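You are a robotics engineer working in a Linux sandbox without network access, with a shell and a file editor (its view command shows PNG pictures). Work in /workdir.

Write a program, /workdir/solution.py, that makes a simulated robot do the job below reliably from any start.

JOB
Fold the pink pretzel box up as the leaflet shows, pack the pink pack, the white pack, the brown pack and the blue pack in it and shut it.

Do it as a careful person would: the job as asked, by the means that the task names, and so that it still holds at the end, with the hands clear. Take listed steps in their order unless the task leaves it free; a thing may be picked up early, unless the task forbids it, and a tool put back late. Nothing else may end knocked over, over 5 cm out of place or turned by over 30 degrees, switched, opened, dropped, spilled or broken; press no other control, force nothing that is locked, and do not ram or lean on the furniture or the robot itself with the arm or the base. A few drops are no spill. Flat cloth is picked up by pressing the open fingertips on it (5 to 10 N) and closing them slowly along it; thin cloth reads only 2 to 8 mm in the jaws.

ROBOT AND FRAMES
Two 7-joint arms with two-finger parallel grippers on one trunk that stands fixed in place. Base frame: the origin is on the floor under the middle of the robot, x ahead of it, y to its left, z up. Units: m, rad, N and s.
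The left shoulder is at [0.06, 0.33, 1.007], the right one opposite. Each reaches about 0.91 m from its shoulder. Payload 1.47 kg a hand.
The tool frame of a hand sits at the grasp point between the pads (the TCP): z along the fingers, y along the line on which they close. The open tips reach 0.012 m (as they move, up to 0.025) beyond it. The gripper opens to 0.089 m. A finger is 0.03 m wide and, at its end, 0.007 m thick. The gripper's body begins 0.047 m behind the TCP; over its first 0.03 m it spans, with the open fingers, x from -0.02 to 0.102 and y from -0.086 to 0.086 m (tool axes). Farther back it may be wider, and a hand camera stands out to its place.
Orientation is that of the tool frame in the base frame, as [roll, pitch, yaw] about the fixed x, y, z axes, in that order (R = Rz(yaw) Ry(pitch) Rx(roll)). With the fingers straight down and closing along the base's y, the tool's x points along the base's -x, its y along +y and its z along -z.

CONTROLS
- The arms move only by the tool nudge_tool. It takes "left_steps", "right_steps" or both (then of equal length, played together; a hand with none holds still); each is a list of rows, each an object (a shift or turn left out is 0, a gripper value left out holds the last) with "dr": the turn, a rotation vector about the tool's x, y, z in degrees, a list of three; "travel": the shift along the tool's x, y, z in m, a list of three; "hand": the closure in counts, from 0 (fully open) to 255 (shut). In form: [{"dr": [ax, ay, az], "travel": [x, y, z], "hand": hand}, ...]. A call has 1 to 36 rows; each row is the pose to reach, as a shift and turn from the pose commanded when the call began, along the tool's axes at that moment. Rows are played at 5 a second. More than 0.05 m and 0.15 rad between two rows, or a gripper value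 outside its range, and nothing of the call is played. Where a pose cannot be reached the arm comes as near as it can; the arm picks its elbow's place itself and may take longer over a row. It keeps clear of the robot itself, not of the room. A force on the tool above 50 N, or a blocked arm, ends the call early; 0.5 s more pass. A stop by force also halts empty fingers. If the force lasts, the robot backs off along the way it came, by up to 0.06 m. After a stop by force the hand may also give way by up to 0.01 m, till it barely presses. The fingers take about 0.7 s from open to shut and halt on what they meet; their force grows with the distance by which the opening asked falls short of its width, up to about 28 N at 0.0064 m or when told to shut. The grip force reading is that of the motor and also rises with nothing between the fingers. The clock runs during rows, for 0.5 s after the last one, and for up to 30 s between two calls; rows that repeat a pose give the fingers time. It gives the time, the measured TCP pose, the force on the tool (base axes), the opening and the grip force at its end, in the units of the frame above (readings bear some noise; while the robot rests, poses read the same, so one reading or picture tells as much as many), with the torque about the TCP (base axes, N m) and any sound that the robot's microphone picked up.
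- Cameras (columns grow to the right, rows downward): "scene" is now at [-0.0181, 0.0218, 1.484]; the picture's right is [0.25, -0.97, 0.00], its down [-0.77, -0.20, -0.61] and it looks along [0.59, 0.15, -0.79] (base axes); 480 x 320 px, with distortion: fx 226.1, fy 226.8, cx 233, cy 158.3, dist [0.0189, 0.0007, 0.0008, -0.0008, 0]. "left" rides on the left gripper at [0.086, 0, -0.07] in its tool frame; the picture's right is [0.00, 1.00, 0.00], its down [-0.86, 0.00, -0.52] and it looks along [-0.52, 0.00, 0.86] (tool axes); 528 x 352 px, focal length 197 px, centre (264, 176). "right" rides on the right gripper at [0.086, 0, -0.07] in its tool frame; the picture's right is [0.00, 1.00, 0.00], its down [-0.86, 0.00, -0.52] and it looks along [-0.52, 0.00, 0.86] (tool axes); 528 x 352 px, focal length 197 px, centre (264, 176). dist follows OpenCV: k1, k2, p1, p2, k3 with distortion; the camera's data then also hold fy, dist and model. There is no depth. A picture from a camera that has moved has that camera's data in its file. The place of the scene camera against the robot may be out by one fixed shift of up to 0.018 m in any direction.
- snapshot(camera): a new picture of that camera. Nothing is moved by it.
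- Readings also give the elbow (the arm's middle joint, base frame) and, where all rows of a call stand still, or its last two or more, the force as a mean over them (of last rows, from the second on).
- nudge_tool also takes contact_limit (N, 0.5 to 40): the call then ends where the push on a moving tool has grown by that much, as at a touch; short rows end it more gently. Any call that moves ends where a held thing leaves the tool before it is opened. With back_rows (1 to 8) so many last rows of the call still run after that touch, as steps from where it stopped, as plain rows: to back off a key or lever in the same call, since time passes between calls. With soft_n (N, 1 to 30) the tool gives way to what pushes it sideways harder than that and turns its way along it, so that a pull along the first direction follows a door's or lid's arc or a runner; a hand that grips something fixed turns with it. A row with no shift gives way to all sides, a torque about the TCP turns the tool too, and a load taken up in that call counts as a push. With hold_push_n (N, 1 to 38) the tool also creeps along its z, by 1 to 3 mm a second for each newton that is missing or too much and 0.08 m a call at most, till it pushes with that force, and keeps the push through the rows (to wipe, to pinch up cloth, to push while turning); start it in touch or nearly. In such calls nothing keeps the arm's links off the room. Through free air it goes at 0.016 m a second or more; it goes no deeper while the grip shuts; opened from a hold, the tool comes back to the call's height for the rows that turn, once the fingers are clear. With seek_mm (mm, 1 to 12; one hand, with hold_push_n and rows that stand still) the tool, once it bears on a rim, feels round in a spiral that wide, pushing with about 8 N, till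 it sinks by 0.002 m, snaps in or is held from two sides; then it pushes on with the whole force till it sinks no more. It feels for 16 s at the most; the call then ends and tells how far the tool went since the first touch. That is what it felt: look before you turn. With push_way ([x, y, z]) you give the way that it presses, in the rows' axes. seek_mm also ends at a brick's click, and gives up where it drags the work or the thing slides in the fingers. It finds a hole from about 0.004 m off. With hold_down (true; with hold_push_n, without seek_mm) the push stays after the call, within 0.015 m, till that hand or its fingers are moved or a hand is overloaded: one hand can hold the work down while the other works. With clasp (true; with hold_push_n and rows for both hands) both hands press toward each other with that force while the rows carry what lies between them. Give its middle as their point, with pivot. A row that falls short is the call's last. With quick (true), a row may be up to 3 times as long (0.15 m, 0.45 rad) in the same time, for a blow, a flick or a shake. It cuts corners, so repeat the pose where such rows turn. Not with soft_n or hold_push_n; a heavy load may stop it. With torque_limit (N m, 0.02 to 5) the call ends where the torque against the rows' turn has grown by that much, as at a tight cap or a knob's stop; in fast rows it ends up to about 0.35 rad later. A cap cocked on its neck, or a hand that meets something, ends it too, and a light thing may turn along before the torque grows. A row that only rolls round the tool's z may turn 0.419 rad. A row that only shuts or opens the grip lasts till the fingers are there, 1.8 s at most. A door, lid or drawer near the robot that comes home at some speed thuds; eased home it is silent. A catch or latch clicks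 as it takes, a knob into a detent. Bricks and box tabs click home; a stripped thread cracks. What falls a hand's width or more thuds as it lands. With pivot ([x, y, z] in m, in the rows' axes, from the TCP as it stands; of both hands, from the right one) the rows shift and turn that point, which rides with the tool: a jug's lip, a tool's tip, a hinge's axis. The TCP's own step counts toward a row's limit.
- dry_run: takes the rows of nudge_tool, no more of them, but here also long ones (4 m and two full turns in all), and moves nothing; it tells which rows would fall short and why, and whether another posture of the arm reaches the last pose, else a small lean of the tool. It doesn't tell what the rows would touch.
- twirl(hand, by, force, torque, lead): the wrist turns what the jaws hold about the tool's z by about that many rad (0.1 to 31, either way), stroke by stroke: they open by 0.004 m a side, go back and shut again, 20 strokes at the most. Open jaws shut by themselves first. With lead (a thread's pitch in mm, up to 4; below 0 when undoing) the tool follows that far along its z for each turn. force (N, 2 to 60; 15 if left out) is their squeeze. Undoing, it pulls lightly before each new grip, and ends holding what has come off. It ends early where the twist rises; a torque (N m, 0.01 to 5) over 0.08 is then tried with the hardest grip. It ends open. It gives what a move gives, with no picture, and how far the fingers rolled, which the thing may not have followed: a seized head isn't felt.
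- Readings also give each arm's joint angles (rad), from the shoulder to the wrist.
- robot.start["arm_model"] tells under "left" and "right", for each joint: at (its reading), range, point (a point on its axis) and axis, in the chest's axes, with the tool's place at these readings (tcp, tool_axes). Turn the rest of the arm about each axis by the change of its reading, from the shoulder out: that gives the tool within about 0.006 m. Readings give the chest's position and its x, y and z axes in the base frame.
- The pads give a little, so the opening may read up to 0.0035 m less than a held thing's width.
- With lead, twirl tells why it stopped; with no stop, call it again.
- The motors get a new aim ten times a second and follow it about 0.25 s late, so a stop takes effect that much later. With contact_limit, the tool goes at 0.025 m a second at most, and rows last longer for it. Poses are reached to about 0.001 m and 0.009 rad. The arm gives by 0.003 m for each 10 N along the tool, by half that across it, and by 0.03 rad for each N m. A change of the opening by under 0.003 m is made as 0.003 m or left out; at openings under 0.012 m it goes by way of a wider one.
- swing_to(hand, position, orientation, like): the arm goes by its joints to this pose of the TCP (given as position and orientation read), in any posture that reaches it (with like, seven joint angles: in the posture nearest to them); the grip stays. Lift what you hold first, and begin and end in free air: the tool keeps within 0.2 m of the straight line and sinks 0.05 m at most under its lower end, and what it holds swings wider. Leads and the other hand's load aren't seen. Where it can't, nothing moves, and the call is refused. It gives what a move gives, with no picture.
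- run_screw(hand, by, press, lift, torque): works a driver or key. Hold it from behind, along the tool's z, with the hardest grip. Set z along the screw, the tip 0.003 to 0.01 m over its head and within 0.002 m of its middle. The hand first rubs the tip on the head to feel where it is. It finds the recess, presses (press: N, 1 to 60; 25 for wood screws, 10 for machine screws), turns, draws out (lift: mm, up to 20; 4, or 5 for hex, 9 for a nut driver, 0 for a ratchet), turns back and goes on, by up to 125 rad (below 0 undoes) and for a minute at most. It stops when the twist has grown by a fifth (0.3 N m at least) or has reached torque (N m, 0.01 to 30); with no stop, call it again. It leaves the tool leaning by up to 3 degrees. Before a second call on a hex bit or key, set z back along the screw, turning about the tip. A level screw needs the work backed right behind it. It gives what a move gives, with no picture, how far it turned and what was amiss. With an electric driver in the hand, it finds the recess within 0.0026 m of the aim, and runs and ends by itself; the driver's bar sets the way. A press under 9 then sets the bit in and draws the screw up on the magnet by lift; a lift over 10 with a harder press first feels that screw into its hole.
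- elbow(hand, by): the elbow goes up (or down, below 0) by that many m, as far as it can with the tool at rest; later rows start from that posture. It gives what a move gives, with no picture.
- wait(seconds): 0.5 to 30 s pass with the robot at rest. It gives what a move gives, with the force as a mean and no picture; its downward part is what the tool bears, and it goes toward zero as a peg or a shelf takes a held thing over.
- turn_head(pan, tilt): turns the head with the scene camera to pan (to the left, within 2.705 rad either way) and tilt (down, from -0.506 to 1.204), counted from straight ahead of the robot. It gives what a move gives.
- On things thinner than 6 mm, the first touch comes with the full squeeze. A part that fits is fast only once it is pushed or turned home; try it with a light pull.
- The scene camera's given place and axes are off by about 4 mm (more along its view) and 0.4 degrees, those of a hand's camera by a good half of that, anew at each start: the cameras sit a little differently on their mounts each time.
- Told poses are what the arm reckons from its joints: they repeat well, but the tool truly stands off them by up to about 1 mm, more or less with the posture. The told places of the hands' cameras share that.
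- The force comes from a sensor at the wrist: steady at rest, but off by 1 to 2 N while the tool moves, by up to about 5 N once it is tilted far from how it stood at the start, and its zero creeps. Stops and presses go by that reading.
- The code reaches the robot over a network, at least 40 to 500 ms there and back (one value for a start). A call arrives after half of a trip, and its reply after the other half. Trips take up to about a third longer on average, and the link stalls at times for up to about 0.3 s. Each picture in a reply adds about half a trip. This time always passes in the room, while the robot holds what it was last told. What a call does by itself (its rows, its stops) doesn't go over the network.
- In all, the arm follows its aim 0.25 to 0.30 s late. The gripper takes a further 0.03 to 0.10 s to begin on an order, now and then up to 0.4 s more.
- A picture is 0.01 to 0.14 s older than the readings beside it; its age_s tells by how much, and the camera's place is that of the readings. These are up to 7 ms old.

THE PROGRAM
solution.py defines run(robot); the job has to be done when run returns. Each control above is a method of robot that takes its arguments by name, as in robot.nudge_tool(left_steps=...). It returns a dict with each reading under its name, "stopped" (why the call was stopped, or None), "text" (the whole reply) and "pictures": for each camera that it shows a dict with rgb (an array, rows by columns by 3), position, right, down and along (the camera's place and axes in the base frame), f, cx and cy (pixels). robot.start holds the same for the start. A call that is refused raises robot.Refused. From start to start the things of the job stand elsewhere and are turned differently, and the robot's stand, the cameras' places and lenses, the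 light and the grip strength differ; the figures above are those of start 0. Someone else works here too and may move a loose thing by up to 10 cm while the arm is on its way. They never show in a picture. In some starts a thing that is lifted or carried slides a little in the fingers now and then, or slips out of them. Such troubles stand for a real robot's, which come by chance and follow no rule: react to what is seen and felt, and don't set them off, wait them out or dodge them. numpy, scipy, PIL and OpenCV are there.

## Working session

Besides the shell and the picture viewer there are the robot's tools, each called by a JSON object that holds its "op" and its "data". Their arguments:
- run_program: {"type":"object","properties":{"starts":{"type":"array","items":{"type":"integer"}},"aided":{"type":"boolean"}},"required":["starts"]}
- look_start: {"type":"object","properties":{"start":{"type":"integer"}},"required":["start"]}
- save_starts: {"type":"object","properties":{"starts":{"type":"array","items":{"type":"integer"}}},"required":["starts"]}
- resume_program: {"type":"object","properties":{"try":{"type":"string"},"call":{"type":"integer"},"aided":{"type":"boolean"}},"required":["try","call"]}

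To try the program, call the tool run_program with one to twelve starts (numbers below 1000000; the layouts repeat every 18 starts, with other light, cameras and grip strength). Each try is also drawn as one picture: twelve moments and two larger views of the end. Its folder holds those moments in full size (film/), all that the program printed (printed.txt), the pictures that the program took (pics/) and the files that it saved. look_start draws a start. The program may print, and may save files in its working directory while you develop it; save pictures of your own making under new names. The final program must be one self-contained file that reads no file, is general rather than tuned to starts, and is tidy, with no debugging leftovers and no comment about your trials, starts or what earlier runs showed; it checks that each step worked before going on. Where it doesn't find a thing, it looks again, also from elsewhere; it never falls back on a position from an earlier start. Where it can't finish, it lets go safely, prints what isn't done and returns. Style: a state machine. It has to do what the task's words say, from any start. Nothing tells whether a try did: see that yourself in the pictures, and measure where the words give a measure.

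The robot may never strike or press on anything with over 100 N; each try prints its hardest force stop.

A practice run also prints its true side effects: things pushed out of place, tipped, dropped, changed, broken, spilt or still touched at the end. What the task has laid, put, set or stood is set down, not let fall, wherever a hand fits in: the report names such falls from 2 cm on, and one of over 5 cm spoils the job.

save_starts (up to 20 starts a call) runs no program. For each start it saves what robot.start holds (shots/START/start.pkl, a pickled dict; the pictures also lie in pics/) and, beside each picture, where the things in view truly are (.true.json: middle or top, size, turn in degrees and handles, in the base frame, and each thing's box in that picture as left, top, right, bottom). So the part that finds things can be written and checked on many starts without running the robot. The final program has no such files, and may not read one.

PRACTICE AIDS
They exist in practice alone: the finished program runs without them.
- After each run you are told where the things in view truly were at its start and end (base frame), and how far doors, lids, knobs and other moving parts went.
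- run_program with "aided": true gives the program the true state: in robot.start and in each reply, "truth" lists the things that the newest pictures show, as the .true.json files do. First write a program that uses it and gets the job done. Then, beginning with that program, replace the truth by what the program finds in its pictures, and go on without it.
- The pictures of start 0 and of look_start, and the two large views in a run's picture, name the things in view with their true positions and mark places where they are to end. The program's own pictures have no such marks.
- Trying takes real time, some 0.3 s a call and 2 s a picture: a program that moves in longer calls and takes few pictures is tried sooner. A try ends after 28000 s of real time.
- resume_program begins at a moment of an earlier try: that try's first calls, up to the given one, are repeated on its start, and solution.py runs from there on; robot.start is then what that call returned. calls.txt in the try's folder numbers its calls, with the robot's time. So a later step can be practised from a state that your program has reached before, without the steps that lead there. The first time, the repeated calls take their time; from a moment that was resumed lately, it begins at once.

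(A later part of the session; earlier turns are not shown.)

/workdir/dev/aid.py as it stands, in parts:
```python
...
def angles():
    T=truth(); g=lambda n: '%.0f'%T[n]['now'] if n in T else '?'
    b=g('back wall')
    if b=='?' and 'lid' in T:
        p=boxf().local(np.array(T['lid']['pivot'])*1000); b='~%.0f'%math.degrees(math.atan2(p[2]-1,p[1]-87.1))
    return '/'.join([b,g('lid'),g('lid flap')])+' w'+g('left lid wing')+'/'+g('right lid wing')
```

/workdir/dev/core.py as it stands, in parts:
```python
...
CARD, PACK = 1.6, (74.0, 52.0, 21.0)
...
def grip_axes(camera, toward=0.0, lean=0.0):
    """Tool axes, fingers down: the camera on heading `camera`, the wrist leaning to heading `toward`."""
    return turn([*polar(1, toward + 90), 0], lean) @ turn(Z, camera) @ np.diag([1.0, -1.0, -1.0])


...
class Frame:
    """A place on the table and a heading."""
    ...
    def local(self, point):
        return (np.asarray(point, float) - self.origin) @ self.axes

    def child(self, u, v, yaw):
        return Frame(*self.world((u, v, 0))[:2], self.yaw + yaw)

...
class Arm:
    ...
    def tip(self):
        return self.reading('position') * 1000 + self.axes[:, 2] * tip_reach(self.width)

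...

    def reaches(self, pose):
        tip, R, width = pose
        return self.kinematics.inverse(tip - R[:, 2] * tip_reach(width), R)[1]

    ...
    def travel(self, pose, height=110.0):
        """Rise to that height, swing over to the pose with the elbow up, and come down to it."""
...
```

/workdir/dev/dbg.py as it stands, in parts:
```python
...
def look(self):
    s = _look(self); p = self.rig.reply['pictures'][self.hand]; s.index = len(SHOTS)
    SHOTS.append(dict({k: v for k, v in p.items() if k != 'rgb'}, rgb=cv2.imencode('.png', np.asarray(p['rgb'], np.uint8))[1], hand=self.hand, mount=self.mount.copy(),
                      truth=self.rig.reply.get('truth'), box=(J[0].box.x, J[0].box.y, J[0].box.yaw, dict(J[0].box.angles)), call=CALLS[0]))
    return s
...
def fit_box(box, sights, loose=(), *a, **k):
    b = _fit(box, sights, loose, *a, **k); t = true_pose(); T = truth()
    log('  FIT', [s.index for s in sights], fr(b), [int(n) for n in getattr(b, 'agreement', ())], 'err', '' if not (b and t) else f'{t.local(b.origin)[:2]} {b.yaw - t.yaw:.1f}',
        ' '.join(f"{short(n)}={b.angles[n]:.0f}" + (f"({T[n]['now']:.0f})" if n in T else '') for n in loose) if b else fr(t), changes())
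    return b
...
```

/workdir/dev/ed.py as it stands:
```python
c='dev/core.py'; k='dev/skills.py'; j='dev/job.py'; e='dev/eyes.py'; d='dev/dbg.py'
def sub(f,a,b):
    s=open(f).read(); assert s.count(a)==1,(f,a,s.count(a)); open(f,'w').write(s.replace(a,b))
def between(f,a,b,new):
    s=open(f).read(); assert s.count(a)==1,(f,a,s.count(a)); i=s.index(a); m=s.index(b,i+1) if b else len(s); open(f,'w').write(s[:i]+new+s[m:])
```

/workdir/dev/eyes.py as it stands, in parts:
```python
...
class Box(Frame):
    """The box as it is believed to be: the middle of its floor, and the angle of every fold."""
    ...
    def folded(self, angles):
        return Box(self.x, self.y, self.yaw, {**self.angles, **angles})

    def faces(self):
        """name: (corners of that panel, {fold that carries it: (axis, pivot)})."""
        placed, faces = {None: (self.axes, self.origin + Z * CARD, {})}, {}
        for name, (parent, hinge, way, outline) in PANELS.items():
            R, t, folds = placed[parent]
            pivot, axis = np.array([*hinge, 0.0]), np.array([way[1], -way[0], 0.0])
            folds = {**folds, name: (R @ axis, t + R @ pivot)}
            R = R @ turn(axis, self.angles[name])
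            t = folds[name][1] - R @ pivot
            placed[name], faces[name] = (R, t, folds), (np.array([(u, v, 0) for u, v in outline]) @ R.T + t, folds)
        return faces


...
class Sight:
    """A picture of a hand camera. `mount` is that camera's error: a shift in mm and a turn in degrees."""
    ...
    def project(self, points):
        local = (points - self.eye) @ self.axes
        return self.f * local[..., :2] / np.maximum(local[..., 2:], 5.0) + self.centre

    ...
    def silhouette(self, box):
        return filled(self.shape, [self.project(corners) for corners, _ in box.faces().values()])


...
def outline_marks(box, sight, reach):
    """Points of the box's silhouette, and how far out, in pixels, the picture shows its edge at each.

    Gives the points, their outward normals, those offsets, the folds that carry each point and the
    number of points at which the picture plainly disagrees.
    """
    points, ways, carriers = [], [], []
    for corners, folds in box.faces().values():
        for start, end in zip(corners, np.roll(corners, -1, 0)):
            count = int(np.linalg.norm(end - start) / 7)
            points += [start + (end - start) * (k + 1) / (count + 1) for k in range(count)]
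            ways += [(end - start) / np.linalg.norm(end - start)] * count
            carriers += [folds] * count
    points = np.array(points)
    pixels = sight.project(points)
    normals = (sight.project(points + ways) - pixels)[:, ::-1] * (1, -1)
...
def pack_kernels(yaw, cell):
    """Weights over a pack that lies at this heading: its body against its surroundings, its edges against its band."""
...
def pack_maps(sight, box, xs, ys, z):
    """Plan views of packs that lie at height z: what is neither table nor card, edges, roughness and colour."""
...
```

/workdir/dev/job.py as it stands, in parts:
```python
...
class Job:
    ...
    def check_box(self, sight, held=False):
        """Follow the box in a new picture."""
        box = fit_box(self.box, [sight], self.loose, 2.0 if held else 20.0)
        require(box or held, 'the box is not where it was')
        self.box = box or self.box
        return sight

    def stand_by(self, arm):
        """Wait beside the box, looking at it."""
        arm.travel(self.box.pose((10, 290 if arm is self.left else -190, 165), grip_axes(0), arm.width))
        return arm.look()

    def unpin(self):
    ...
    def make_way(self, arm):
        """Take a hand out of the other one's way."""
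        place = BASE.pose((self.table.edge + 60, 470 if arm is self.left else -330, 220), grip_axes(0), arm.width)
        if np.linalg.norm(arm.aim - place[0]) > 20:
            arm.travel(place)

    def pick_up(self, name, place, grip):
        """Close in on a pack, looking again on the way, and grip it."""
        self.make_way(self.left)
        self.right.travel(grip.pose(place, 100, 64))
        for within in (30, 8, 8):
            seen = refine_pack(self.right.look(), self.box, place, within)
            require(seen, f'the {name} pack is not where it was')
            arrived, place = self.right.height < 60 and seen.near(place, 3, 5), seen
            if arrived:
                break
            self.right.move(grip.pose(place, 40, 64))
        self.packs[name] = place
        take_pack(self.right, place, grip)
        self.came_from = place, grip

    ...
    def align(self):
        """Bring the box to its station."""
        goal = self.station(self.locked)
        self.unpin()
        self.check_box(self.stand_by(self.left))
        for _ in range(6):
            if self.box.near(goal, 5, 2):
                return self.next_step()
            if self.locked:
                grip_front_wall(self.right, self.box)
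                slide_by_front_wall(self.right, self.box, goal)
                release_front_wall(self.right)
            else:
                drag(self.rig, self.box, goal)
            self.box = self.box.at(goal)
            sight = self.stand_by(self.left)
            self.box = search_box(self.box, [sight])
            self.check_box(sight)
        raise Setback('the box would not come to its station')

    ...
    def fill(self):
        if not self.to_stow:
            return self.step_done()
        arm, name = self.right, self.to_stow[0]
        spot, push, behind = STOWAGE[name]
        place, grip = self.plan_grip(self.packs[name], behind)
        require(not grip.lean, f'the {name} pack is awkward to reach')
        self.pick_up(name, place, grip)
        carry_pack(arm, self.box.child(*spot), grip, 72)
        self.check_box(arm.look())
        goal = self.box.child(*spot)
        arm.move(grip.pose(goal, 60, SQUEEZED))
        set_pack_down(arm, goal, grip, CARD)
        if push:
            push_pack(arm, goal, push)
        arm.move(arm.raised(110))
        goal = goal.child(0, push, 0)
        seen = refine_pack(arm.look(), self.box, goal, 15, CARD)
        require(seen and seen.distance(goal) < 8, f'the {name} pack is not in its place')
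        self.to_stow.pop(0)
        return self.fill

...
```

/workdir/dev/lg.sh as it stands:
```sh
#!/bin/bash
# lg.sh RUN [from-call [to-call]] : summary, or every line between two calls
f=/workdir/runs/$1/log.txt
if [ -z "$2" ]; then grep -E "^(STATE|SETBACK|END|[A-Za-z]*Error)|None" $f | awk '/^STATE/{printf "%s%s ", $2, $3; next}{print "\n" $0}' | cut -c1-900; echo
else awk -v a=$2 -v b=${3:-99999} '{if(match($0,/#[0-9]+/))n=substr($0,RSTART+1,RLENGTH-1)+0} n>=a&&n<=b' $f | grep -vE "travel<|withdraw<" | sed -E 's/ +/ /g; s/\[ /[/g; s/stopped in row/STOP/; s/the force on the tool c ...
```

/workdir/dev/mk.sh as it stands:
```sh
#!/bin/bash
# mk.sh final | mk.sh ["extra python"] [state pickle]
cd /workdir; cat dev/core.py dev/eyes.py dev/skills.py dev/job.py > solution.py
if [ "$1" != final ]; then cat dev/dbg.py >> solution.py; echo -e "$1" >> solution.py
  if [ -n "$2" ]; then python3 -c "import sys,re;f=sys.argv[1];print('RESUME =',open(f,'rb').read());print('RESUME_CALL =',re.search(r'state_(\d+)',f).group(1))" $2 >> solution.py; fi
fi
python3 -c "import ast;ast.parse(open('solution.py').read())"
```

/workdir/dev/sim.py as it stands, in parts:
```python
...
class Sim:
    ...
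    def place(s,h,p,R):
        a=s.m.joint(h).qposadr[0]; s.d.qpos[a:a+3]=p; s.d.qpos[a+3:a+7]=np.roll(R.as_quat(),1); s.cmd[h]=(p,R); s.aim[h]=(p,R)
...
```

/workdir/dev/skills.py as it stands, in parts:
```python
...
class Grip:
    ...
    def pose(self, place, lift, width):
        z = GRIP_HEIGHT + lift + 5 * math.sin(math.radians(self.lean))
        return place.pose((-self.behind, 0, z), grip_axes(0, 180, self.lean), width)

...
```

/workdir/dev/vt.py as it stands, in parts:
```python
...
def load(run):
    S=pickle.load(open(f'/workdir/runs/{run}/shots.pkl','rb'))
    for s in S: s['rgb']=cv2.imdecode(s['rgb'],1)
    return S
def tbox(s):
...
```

{"op": "resume_program", "data": {"try": "054_start7", "call": 336, "aided": true}}

```text
start 7: the program ran to its end; ended at 575 s after 12 calls; force stops 0; side effects: wb pack pink is still touched; picture: runs/055_start7/film.png
truly, at the start (base frame, m): pink pretzel box middle [0.465, 0.055, 0.741], turned 6.0 degrees; pink pack middle [0.476, -0.217, 0.75], turned -96.0 degrees; pink pretzel box inside top [0.465, 0.056, 0.742], turned 6.0 degrees; white pack middle [0.384, -0.176, 0.75], turned 12.0 degrees; brown pack middle [0.593, -0.194, 0.75], turned 177.0 degrees; blue pack middle [0.692, -0.148, 0.75], turned -115.0 degrees; pink pretzel box left side middle [0.355, 0.044, 0.741], turned to -0.0 degrees (shut 90.0, open 0.0); pink pretzel box left front ear middle [0.366, -0.069, 0.741], turned to 0.0 degrees (shut 90.0, open 0.0); pink pretzel box left back ear middle [0.344, 0.157, 0.741], turned to 0.0 degrees (shut 90.0, open 0.0); pink pretzel box front wall middle [0.476, -0.059, 0.741], turned to -0.0 degrees (shut 90.0, open 0.0); pink pretzel box back wall middle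 [0.454, 0.168, 0.741], turned to -0.0 degrees (shut 90.0, open 0.0); pink pretzel box wall top middle [0.479, -0.088, 0.741], turned to -0.0 degrees (shut 90.0, open 0.0); pink pretzel box inner wall middle [0.481, -0.117, 0.741], turned to -0.0 degrees (shut 90.0, open 0.0); pink pretzel box right side middle [0.575, 0.065, 0.741], turned to 0.0 degrees (shut 90.0, open 0.0); pink pretzel box right front ear middle [0.586, -0.048, 0.741], turned to -0.0 degrees (shut 90.0, open 0.0); pink pretzel box right back ear middle [0.564, 0.178, 0.741], turned to 0.0 degrees (shut 90.0, open 0.0)
truly, at the end (base frame, m): pink pretzel box middle [0.485, 0.02, 0.741], turned 18.0 degrees; pink pack middle [0.516, -0.005, 0.824], turned 18.0 degrees; pink pretzel box inside top [0.484, 0.021, 0.742], turned 18.0 degrees; white pack middle [0.395, -0.336, 0.75], turned -90.0 degrees; brown pack middle [0.595, -0.28, 0.75], turned -179.0 degrees; blue pack middle [0.692, -0.148, 0.75], turned -115.0 degrees; pink pretzel box wall top middle [0.51, -0.061, 0.795], turned to 85.9 degrees (shut 90.0, open 0.0); pink pretzel box inner wall middle [0.51, -0.059, 0.769], turned to 93.3 degrees (shut 90.0, open 0.0); pink pretzel box front wall middle [0.511, -0.063, 0.768], turned to 89.5 degrees (shut 90.0, open 0.0); pink pretzel box right front ear middle [0.562, -0.045, 0.768], turned to 89.6 degrees (shut 90.0, open 0.0); pink pretzel box right side middle [0.565, 0.045, 0.768], turned to 89.5 degrees (shut 90.0, open 0.0); pink pretzel box left front ear middle [0.458, -0.078, 0.768], turned to 89.6 degrees (shut 90.0, open 0.0); pink pretzel box left side middle [0.405, -0.006, 0.768], turned to 89.1 degrees (shut 90.0, open 0.0); pink pretzel box right back ear middle [0.512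, 0.117, 0.768], turned to 90.3 degrees (shut 90.0, open 0.0); pink pretzel box left back ear middle [0.406, 0.087, 0.768], turned to 84.0 degrees (shut 90.0, open 0.0); pink pretzel box back wall middle [0.45, 0.129, 0.741], turned to -0.0 degrees (shut 90.0, open 0.0)
truly, parts that move: pink pretzel box left side turns from 90 (shut) to 0 (open) degrees: -0 at the start, -0 to 91.5 on the way, 89.1 at the end; pink pretzel box left front ear turns from 90 (shut) to 0 (open) degrees: 0 at the start, 0 to 90 on the way, 89.6 at the end; pink pretzel box left back ear turns from 90 (shut) to 0 (open) degrees: 0 at the start, 0 to 133.2 on the way, 84 at the end; pink pretzel box front wall turns from 90 (shut) to 0 (open) degrees: -0 at the start, -0 to 90.5 on the way, 89.5 at the end; pink pretzel box back wall turns from 90 (shut) to 0 (open) degrees: -0 at the start, -2.9 to 90.5 on the way, -0 at the end; pink pretzel box wall top turns from 90 (shut) to 0 (open) degrees: -0 at the start, -0 to 88.5 on the way, 85.9 at the end; pink pretzel box inner wall turns from 90 (shut) to 0 (open) degrees: -0 at the start, -0 to 107.6 on the way, 93.3 at the end; pink pretzel box right side turns from 90 (shut) to 0 (open) degrees: 0 at the start, 0 to 91.5 on the way, 89.5 at the end
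ABORT fill the box is not where it was
Not done: not every pack is in the box, the lid is not shut.
```

```bash
cd /workdir && dev/lg.sh $(ls runs | tail -1) 336 560
```

```text
STATE fill #336 t561
 #337 t563 l make_way<pick_up [63. 452.8 219.6] F[-0.4 0.2 0. ] w88.4 wt=86 fw=90 iw=93 ffe=90 nfe=90 fl=86 fs=90 ns=89 
 #338 t564 r pick_up<fill [-79. -220.9 109.7] F[0.1 0.3 0.2] w0.0 
 PACK 0 guess [476 -215 -10.0] seen [476 -216 -6.0] true [476 -217 -6.0]
 #341 t566 r pick_up<fill [-80.1 -221.9 49.5] F[-0.2 0.4 0.2] w64.1 
 PACK 1 guess [476 -216 -6.0] seen [476 -216 -6.0] true [476 -217 -6.0]
 #343 t567 r take_pack<pick_up [-79.9 -221.4 30.7] F[0.2 0.3 0.2] w64.1 
 #344 t569 r take_pack<pick_up [-80. -221.1 10.3] F[0.1 0.1 -0.1] w64.1 
 #345 t570 r take_pack<pick_up [-79.9 -221.1 12.3] F[-0.1 0.1 -0.1] w52.0 
 #346 t571 r carry_pack<fill [-80.1 -221.3 82.8] F[-0.2 0.3 -0.5] w52.0 
 #347 t575 r glide<carry_pack [22.4 -32.8 82.4] F[0.1 -0.1 -0.4] w52.0 fbe=90 nbe=84 
 FIT [2] None [] err [485 20 17.6] 
SETBACK fill the box is not where it was
END 574.8 ['fill', 'shut']
```

```bash
cd /workdir && python3 - <<'EOF'
exec(open('dev/ed.py').read())
sub(j,'''        arm.travel(self.box.pose((10, 290 if arm is self.left else -190, 165), grip_axes(0), arm.width))
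        return arm.look()
''','''        place = self.box.pose((10, 290 if arm is self.left else -190, 165), grip_axes(0), arm.width)
        if not arm.is_at(place):
            arm.travel(place)
        return arm.look()
''')
sub(j,'''        if np.linalg.norm(arm.aim - place[0]) > 20:
''','''        if not arm.is_at(place):
''')
sub(c,'''    def reaches(self, pose):''','''    def is_at(self, pose):
        return np.linalg.norm(self.tip - pose[0]) < 12 and np.linalg.norm(self.axes - pose[1]) < 0.1

    def reaches(self, pose):''')
sub(j,'''        self.make_way(self.left)
        self.right.travel(grip''','''        if np.linalg.norm((self.left.tip - place.origin)[:2]) < 330 or self.left.tip[1] < place.y + 200:
            self.make_way(self.left)
        self.right.travel(grip''')
sub(j,"        self.check_box(arm.look())\n        goal = self.box.child(*spot)","        self.check_box(self.stand_by(self.left))\n        goal = self.box.child(*spot)")
EOF
dev/mk.sh "MAX_FAILS=0" runs/054_start7/state_336_fill.pkl
```

```text
(no output)
```

{"op": "resume_program", "data": {"try": "054_start7", "call": 336, "aided": true}}

```text
start 7: the program ran to its end; ended at 586 s after 19 calls; force stops 0; side effects: none; picture: runs/056_start7/film.png
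truly, at the start (base frame, m): pink pretzel box middle [0.465, 0.055, 0.741], turned 6.0 degrees; pink pack middle [0.476, -0.217, 0.75], turned -96.0 degrees; pink pretzel box inside top [0.465, 0.056, 0.742], turned 6.0 degrees; white pack middle [0.384, -0.176, 0.75], turned 12.0 degrees; brown pack middle [0.593, -0.194, 0.75], turned 177.0 degrees; blue pack middle [0.692, -0.148, 0.75], turned -115.0 degrees; pink pretzel box left side middle [0.355, 0.044, 0.741], turned to -0.0 degrees (shut 90.0, open 0.0); pink pretzel box left front ear middle [0.366, -0.069, 0.741], turned to 0.0 degrees (shut 90.0, open 0.0); pink pretzel box left back ear middle [0.344, 0.157, 0.741], turned to 0.0 degrees (shut 90.0, open 0.0); pink pretzel box front wall middle [0.476, -0.059, 0.741], turned to -0.0 degrees (shut 90.0, open 0.0); pink pretzel box back wall middle [0.454, 0.168, 0.741], turned to -0.0 degrees (shut 90.0, open 0.0); pink pretzel box wall top middle [0.479, -0.088, 0.741], turned to -0.0 degrees (shut 90.0, open 0.0); pink pretzel box inner wall middle [0.481, -0.117, 0.741], turned to -0.0 degrees (shut 90.0, open 0.0); pink pretzel box right side middle [0.575, 0.065, 0.741], turned to 0.0 degrees (shut 90.0, open 0.0); pink pretzel box right front ear middle [0.586, -0.048, 0.741], turned to -0.0 degrees (shut 90.0, open 0.0); pink pretzel box right back ear middle [0.564, 0.178, 0.741], turned to 0.0 degrees (shut 90.0, open 0.0)
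truly, at the end (base frame, m): pink pretzel box middle [0.485, 0.02, 0.741], turned 18.0 degrees; pink pack middle [0.539, 0.006, 0.752], turned 20.0 degrees; pink pretzel box inside top [0.484, 0.021, 0.742], turned 18.0 degrees; white pack middle [0.395, -0.336, 0.75], turned -90.0 degrees; brown pack middle [0.595, -0.28, 0.75], turned -179.0 degrees; blue pack middle [0.692, -0.148, 0.75], turned -115.0 degrees; pink pretzel box wall top middle [0.51, -0.061, 0.795], turned to 85.9 degrees (shut 90.0, open 0.0); pink pretzel box inner wall middle [0.51, -0.059, 0.769], turned to 93.3 degrees (shut 90.0, open 0.0); pink pretzel box front wall middle [0.511, -0.063, 0.768], turned to 89.5 degrees (shut 90.0, open 0.0); pink pretzel box right front ear middle [0.562, -0.045, 0.768], turned to 89.6 degrees (shut 90.0, open 0.0); pink pretzel box left front ear middle [0.458, -0.078, 0.768], turned to 89.6 degrees (shut 90.0, open 0.0); pink pretzel box right side middle [0.565, 0.045, 0.768], turned to 89.5 degrees (shut 90.0, open 0.0); pink pretzel box left side middle [0.405, -0.006, 0.768], turned to 89.1 degrees (shut 90.0, open 0.0); pink pretzel box lid flap middle [0.391, 0.315, 0.766], turned to 86.4 degrees (shut 90.0, open 0.0); pink pretzel box right back ear middle [0.512, 0.117, 0.768], turned to 90.3 degrees (shut 90.0, open 0.0); pink pretzel box left back ear middle [0.406, 0.087, 0.768], turned to 84.0 degrees (shut 90.0, open 0.0)
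truly, parts that move: pink pretzel box left side turns from 90 (shut) to 0 (open) degrees: -0 at the start, -0 to 89.1 on the way, 89.1 at the end; pink pretzel box left front ear turns from 90 (shut) to 0 (open) degrees: 0 at the start, 0 to 89.6 on the way, 89.6 at the end; pink pretzel box left back ear turns from 90 (shut) to 0 (open) degrees: 0 at the start, 0 to 84 on the way, 84 at the end; pink pretzel box front wall turns from 90 (shut) to 0 (open) degrees: -0 at the start, -0 to 89.5 on the way, 89.5 at the end; pink pretzel box back wall turns from 90 (shut) to 0 (open) degrees: -0 at the start, -0 to -0 on the way, -0 at the end; pink pretzel box wall top turns from 90 (shut) to 0 (open) degrees: -0 at the start, -0 to 85.9 on the way, 85.9 at the end; pink pretzel box inner wall turns from 90 (shut) to 0 (open) degrees: -0 at the start, -0 to 93.3 on the way, 93.3 at the end; pink pretzel box right side turns from 90 (shut) to 0 (open) degrees: 0 at the start, 0 to 89.5 on the way, 89.5 at the end
ABORT fill the pink pack is not in its place
Not done: not every pack is in the box, the lid is not shut.
```

```bash
cd /workdir && dev/lg.sh $(ls runs | tail -1) 336 560
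```

```text
STATE fill #336 t561
 #337 t562 r pick_up<fill [-79.2 -221.2 110. ] F[0.5 0.5 0.4] w0.0 fl=86 nfe=90 wt=86 fw=90 fw=90 nw=90 iw=93 ns=89 
 PACK 0 guess [476 -215 -10.0] seen [476 -216 -6.0] true [476 -217 -6.0]
 #340 t565 r pick_up<fill [-79.8 -221.4 50.4] F[0.2 0.3 0.1] w64.1 
 PACK 1 guess [476 -216 -6.0] seen [476 -216 -6.0] true [476 -217 -6.0]
 #342 t566 r take_pack<pick_up [-79.7 -222.1 30.6] F[-0. 0.3 0.4] w64.1 
 #343 t568 r take_pack<pick_up [-80. -221.8 10.2] F[0.2 -0.1 -0.2] w64.1 
 #344 t569 r take_pack<pick_up [-79.9 -221.8 13. ] F[0.1 0.1 -0.6] w52.0 
 #345 t570 r carry_pack<fill [-80. -221.9 82.4] F[0. 0. -0.5] w52.0 
 #346 t574 r glide<carry_pack [22.3 -33. 82.5] F[0.1 0.3 -0.5] w52.0 fs=90 fbe=90 nbe=84 
 FIT [2] [487 22 19.4] [130, 168] err [2.4 1.2] 1.9 fl=91(86) fbe=90(90) fw=101(90) nbe=90(84) nw=98 
 #348 t575 r fill<g [22. -32.9 70.7] F[0. 0. -0.5] w52.0 
 #349 t578 r set_pack_down<fill [21.8 -32.8 13.6] F[0. 0.1 0.2] w52.0 
 #350 t579 r set_pack_down<fill [22.1 -33.1 41.8] F[0. 0.1 0.2] w57.6 
 #351 t581 r push_pack<fill [-24.1 -32.9 33. ] F[0.4 0.3 0.8] w0.0 
 #352 t582 r lower<push_pack [-23.7 -33.3 9. ] F[0.2 0.2 0.4] w0.0 
 #353 t584 r push_pack<fill [-1. -33.2 8.7] F[0.1 0.1 0.3] w0.0 
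 #354 t586 r fill<g [-1. -33.1 110.1] F[0.1 0.1 -0.2] w0.0 
 PACK 3 guess [540 6 109.4] seen None true [539 6 110.0]
SETBACK fill the pink pack is not in its place
END 585.7 ['fill', 'shut']
```

```bash
cd /workdir && cat dev/vt.py && python3 - <<'EOF'
import pickle,cv2,numpy as np
S=pickle.load(open('runs/056_start7/shots.pkl','rb'))
ims=[cv2.resize(cv2.imdecode(S[i]['rgb'],1)[...,::-1],None,fx=1.5,fy=1.5,interpolation=cv2.INTER_CUBIC) for i in (2,3)]
cv2.imwrite('/tmp/a.png',np.hstack(ims))
EOF
```

```text
import pickle,time,json
exec(open('/workdir/dev/core.py').read()); exec(open('/workdir/dev/eyes.py').read())
np.set_printoptions(precision=2,suppress=True,linewidth=150)
def true_box(T):
    P='pink pretzel box'; A=[(0,0)]; B=[T[P]['centre'][:2]]
    for n,uv in (('lid',(0,224.6)),('lid flap',(0,330.5)),('back wall',(0,114.1)),('front wall',(0,-114.1)),('wall top',(0,-143.5)),('left side',(-110.5,0)),('right side',(110.5,0))):
        if P+' '+n in T and abs(T[P+' '+n]['centre'][2]-.741)<.0015: A.append(uv); B.append(T[P+' '+n]['centre'][:2])
    A=np.array(A,float)@(1,1j); B=np.array(B)*1000@(1,1j)
    r=np.vdot(A-A.mean(),B-B.mean()); r=r/abs(r) if len(A)>1 else np.exp(1j*math.radians(T[P]['yaw'])); c=B.mean()-r*A.mean()
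    return Box(c.real,c.imag,math.degrees(np.angle(r)))
def draw(s,pic,box,scale=2):
    im=cv2.resize(np.asarray(pic['rgb'],np.uint8)[...,::-1],None,fx=scale,fy=scale,interpolation=cv2.INTER_CUBIC)
    for c,_ in box.faces().values():
        cv2.polylines(im,[np.round(np.clip((s.project(c)+.5)*scale-.5,-4000,4000)*16).astype(np.int32)],True,(0,255,0),1,cv2.LINE_AA,4)
    return im
NAMES = {'left side': 'near side', 'right side': 'far side', 'lid flap': 'flap', 'left lid wing': 'near wing', 'right lid wing': 'far wing',
         **{f'{a} {e} ear': f'{b} {e} ear' for a, b in (('left', 'near'), ('right', 'far')) for e in ENDS}}
def load(run):
    S=pickle.load(open(f'/workdir/runs/{run}/shots.pkl','rb'))
    for s in S: s['rgb']=cv2.imdecode(s['rgb'],1)
    return S
def tbox(s):
    T={NAMES.get(n,n):t for t in s['truth'] for n in [t['name'].replace('pink pretzel box ','')]}
    if 'pink pretzel box' not in T: return None
    t=T['pink pretzel box']; A=[(0,0)]; B=[t['centre'][:2]]
    for n, uv in (('back wall', (0, WALL)), ('front wall', (0, -WALL)), ('far side', (SIDE, 0)), ('near side', (-SIDE, 0))):
        if n in T: A.append(uv); B.append(T[n]['pivot'][:2])
    A = np.array(A, float) @ (1, 1j); B = np.array(B) * 1000 @ (1, 1j)
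    r = np.vdot(A - A.mean(), B - B.mean()); r = r / abs(r) if len(A) > 2 else np.exp(1j * math.radians(t['yaw'])); c = B.mean() - r * A.mean()
    return Box(c.real, c.imag, math.degrees(np.angle(r)), {**s['box'][3], **{n:t['now'] for n,t in T.items() if n in PANELS}})
```

View /tmp/a.png

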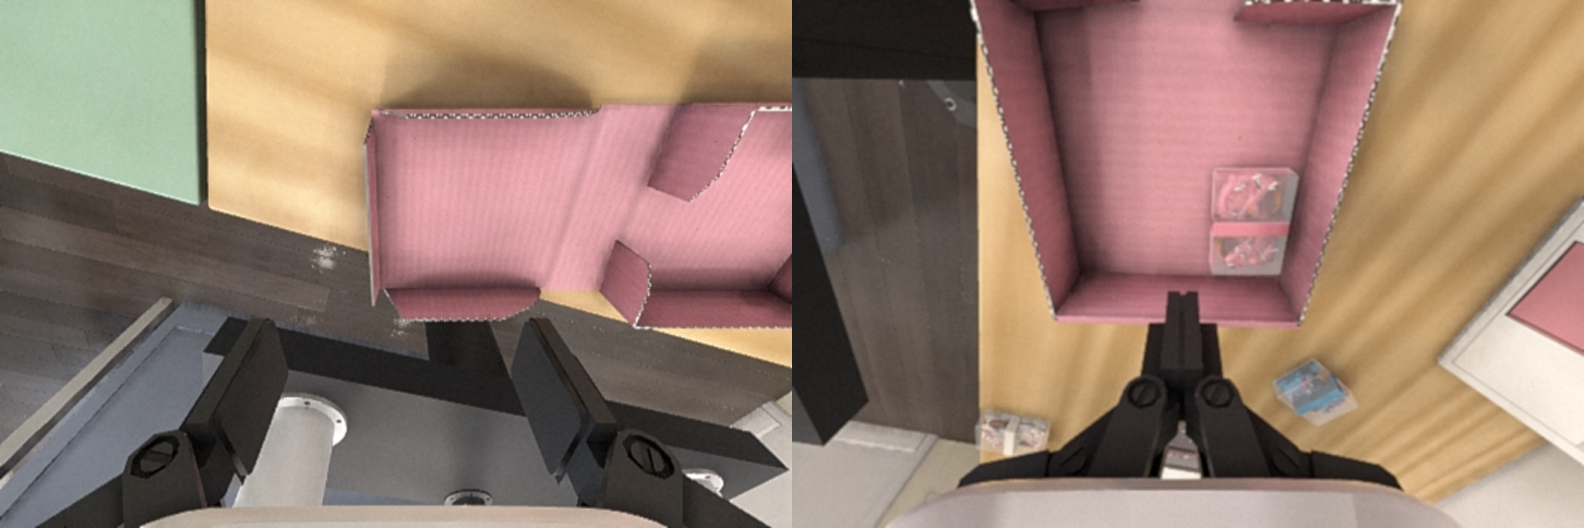

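```bash
cd /workdir && cat > /tmp/v.py <<'EOF'
exec(open('dev/vt.py').read())
S=load('056_start7')
for t in S[3]['truth']:
    if 'pivot' in t: print(t['name'],t['pivot'],t['centre'],t.get('size'),t['now'])
s=S[3]; si=Sight(s,s['mount']); b=tbox(s)
pl=Frame(539,6,110); steps=np.arange(-70,71,1.0)
thing,edges,rough,tint=pack_maps(si,b,pl.x+steps,pl.y+steps,CARD)
body,shape,lines=pack_kernels(110,1.0)
f=lambda m,k: cv2.filter2D(m,-1,k)[70,70]
print(f(thing,shape),f(edges,lines),f(rough,body))
cv2.imwrite('/tmp/a.png',cv2.resize(np.hstack([thing,edges,rough])*255,None,fx=3,fy=3))
EOF
python3 /tmp/v.py
```

```text
pink pretzel box wall top [0.511, -0.064, 0.795] [0.51, -0.061, 0.795] None 85.9
pink pretzel box inner wall [0.51, -0.059, 0.795] [0.51, -0.059, 0.769] None 93.3
pink pretzel box front wall [0.511, -0.063, 0.741] [0.511, -0.063, 0.768] None 89.5
pink pretzel box right front ear [0.59, -0.036, 0.768] [0.562, -0.045, 0.768] None 89.6
pink pretzel box left front ear [0.43, -0.086, 0.768] [0.458, -0.078, 0.768] None 89.6
pink pretzel box right side [0.564, 0.045, 0.741] [0.565, 0.045, 0.768] None 89.5
pink pretzel box left side [0.405, -0.005, 0.741] [0.405, -0.006, 0.768] None 89.1
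pink pretzel box lid flap [0.392, 0.313, 0.744] [0.391, 0.315, 0.766] None 86.4
pink pretzel box right back ear [0.539, 0.126, 0.768] [0.512, 0.117, 0.768] None 90.3
pink pretzel box left back ear [0.379, 0.075, 0.768] [0.406, 0.087, 0.768] None 84.0
0.10483826 0.72114986 0.8262105[ WARN:0@0.301] global loadsave.cpp:1063 imwrite_ Unsupported depth image for selected encoder is fallbacked to CV_8U.
```

View /tmp/a.png

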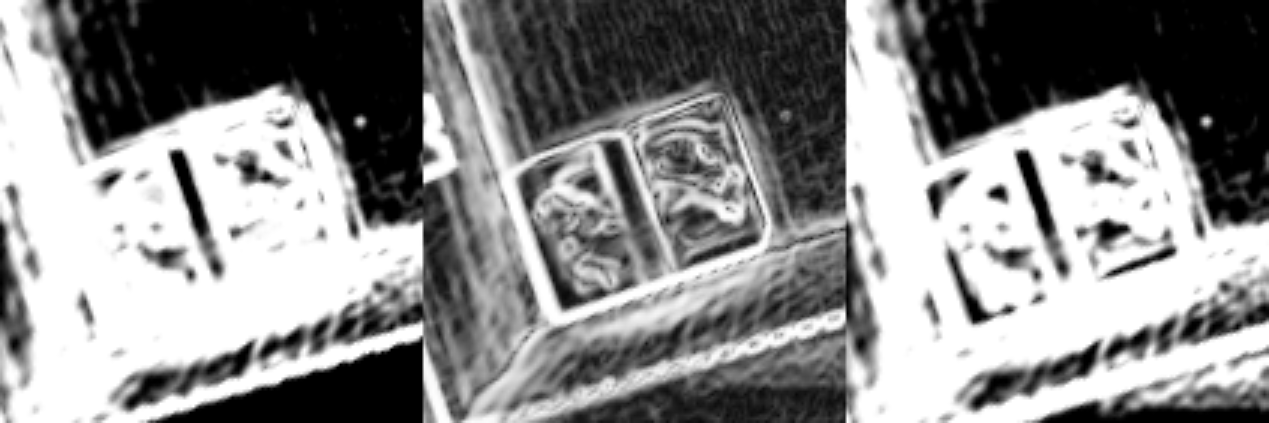

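```bash
cd /workdir && cat > /tmp/fit.py <<'EOF'
import sys
exec(open('dev/vt.py').read())
TRAY=['far side','near side','front wall','wall top','inner wall','far front ear','near front ear']
for run in sys.argv[1:]:
  for i,s in enumerate(load(run)):
    t=tbox(s)
    if t is None: continue
    b=Box(*s['box']); b=b.folded({n:a for n,a in t.angles.items()}); locked=t.angles['wall top']>80
    loose=[n for n,a in b.angles.items() if a>3 and not (locked and n in TRAY)]
    f=fit_box(b,[Sight(s,s['mount'])],loose)
    print(run,i,s['hand'][0],s['call'],None if f is None else f'{t.local(f.origin)[:2]} {f.yaw-t.yaw:.1f} {f.agreement[0]}/{f.agreement[1]} '+' '.join(f"{n[:1]+n.split()[-1][:1]}{f.angles[n]-t.angles[n]:+.0f}" for n in loose))
EOF
python3 /tmp/fit.py 054_start7 056_start7 > /tmp/before.txt
python3 - <<'EOF'
exec(open('dev/ed.py').read())
sub(e,'''    def faces(self):
        """name: (corners of that panel, {fold that carries it: (axis, pivot)})."""
        placed, faces = {None: (self.axes, self.origin + Z * CARD, {})}, {}''','''    def faces(self, eye=np.zeros(3)):
        """name: (corners of the panel's face that is seen from `eye`, {fold that carries it: (axis, pivot)})."""
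        placed, faces = {None: (self.axes, self.origin + Z * CARD / 2, {})}, {}''')
sub(e,'''            placed[name], faces[name] = (R, t, folds), (np.array([(u, v, 0) for u, v in outline]) @ R.T + t, folds)''','''            face = math.copysign(CARD / 2, (eye - t) @ R[:, 2])
            placed[name], faces[name] = (R, t, folds), (np.array([(u, v, face) for u, v in outline]) @ R.T + t, folds)''')
sub(e,"for corners, _ in box.faces().values()])","for corners, _ in box.faces(self.eye).values()])")
sub(e,"for corners, folds in box.faces().values():","for corners, folds in box.faces(sight.eye).values():")
EOF
python3 /tmp/fit.py 054_start7 056_start7 > /tmp/after.txt; paste -d'|' <(cut -c1-90 /tmp/before.txt) <(cut -d' ' -f5- /tmp/after.txt) | cut -c5-
```

```text
start7 0 r 180 [-0.7  -0.66] -0.1 126/128 fw+1 fs+1 fe+0 fe+0 ns+3 ne-1 ne+0|[-0.79  0.16] -0.1 129/130 fw-0 fs+1 fe+0 fe+2 ns+2 ne-1 ne+0
start7 1 l 184 [0.48 1.12] -0.2 141/145 fw+0 fs-1 fe+0 fe+0 ns+3 ne+0 ne+0|[0.69 1.01] -0.1 142/142 fw+0 fs-0 fe+1 fe+0 ns+2 ne-0 ne+0
start7 2 r 186 [-0.62 -0.37] -0.3 128/129 fw+1 fs+1 fe+0 fe+0 ns+4 ne+4 ne+0|[-0.7   0.46] -0.3 129/130 fw+0 fs-0 fe+0 fe+1 ns+2 ne+5 ne+0
start7 3 r 189 [-0.5  -0.39] -0.1 129/130 fw+1 fs+1 fe+0 fe+0 ns+3 ne-1 ne+0|[-0.53  0.3 ] -0.1 130/131 fw+0 fs+1 fe+0 fe+1 ns+1 ne-2 ne+0
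start7 4 r 197 [-0.28 -0.5 ] -0.5 177/178 fw-2 fs-3 fe+0 fe+0 ns+2 ne+2 ne+0|[-0.73  0.23] -0.4 169/174 fw-3 fs-3 fe-0 fe-2 ns+1 ne-1 ne+1
start7 5 r 218 None|[-4.99  2.01] -0.3 106/144 fe-0 ne+7
start7 6 l 221 [0.83 1.07] 0.2 146/153 fe+0 ne+0|[0.58 1.05] 0.1 148/149 fe-0 ne+1
start7 7 l 230 [1.24 0.22] 0.0 153/164 fe+0 ne+0|[0.74 0.26] -0.1 153/166 fe-1 ne+1
start7 8 l 232 [1.14 0.45] 0.0 146/151 fe+0 ne+0|[0.8  0.46] -0.1 149/154 fe-0 ne+1
start7 9 l 249 [1.36 0.83] 0.1 160/162 fe+0 ne+0|[0.86 0.8 ] 0.0 157/157 fe+0 ne+1
start7 10 l 253 [1.43 1.01] 0.0 160/160 fe+0 ne+0|[1.   0.97] -0.1 159/161 fe-0 ne+1
start7 11 l 256 [1.36 1.02] 0.1 160/160 fe+0 ne+0|[0.97 1.  ] -0.0 153/155 fe+0 ne+1
start7 12 l 264 [1.44 0.58] 0.0 153/154 fe+0 ne+0|[1.14 0.57] -0.0 154/155 fe-1 ne+1
start7 13 r 280 [-5.51  1.15] -0.2 111/152 ll-8 ff+0 fe+0 ne+6|[-5.89  1.86] -0.3 107/149 ll-8 ff+0 fe-0 ne+4
start7 14 l 282 [1.12 0.67] -0.0 145/146 ll+0 ff+0 fe+0 ne+0|[0.72 0.95] -0.1 148/152 ll+0 ff-1 fe-0 ne+1
start7 15 l 284 [1.14 0.47] 0.1 111/112 ll+0 ff+0 fe+0 ne+0|[0.78 0.96] 0.0 113/114 ll+0 ff-1 fe-0 ne+0
start7 16 l 292 [0.28 0.27] -0.2 93/95 ff-0 fe+0 ne+0|[0.18 0.33] -0.3 92/94 ff-2 fe-0 ne+0
start7 17 l 302 [-0.51  0.14] -0.5 218/223 ff+0 fe+0 fw+2 ne+0|[-0.92  0.37] -0.6 192/196 ff-0 fe-1 fw+3 ne+0
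start7 18 l 312 [-0.2  -0.56] -0.2 184/230 ff-2 fe+0 fw+3 ne+0|[-0.45 -0.62] -0.2 173/220 ff-3 fe-1 fw+7 ne+0
start7 19 l 320 [ 1.86 -0.5 ] 0.3 179/231 ff-1 fe+0 fw+2 ne+0 nw+1|[ 2.3  -0.72] 0.2 174/222 ff-3 fe+0 fw+1 ne-1 nw+1
start7 20 l 330 [ 0.61 -0.63] -0.3 151/153 ff+1 fe+0 fw+1 ne+0 nw+3|[ 0.46 -0.28] -0.2 152/155 ff+0 fe+0 fw+0 ne+0 nw+1
start7 21 l 332 [ 0.97 -0.42] -0.3 102/107 ff+1 fe+0 fw+5 ne+0 nw+2|[1.14 0.13] 0.1 86/93 ff+1 fe-0 fw-6 ne+0 nw+2
start7 22 r 336 None|[-5.18  1.72] -0.1 106/149 ff+0 fe+0 fw+0 ne-0 nw+11
start7 0 r 339 [1.8  0.01] -0.4 87/106 ff+0 fe+0 fw+0 ne+3 nw-1|[0.93 0.8 ] -0.3 81/88 ff+0 fe+0 fw+0 ne+4 nw-1
start7 1 r 341 [-0.28 -0.94] -0.3 55/70 ff+0 fe+0 fw+0 ne+0 nw+0|[-0.24  0.5 ] -0.2 49/53 ff+0 fe+0 fw+0 ne+0 nw+0
start7 2 l 347 [2.26 0.6 ] 1.4 133/186 ff+3 fe+0 fw-2 ne+0 nw+3|[1.99 0.48] 1.6 126/171 ff+2 fe-1 fw+0 ne+1 nw+3
start7 3 r 355 None|[ 0.17 -0.19] 0.1 80/84 ff+0 fe+0 fw+0 ne+0 nw+0
```

```bash
cd /workdir && cat > /tmp/show.py <<'EOF'
import sys
exec(open('dev/vt.py').read())
ims=[]
for a in sys.argv[1:]:
    run,i=a.split(':'); s=load(run)[int(i)]; si=Sight(s,s['mount']); t=tbox(s) or Box(*s['box']); sc=2
    im=cv2.resize(np.asarray(s['rgb'],np.uint8)[...,::-1],None,fx=sc,fy=sc,interpolation=cv2.INTER_CUBIC)
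    p,n,o,_,w=outline_marks(t,si,9)
    for px,nn,oo in zip(si.project(p),n,o):
        a0=(px+.5)*sc-.5; a1=a0+nn*oo*sc*3
        cv2.circle(im,tuple(np.round(a0).astype(int)),1,(0,160,0),-1); cv2.line(im,tuple(np.round(a0).astype(int)),tuple(np.round(a1).astype(int)),(255,0,0),1)
    ims.append(im[:520])
cv2.imwrite('/tmp/a.png',np.vstack(ims))
EOF
python3 /tmp/show.py 054_start7:22 056_start7:2 054_start7:19
```

```text
(no output)
```

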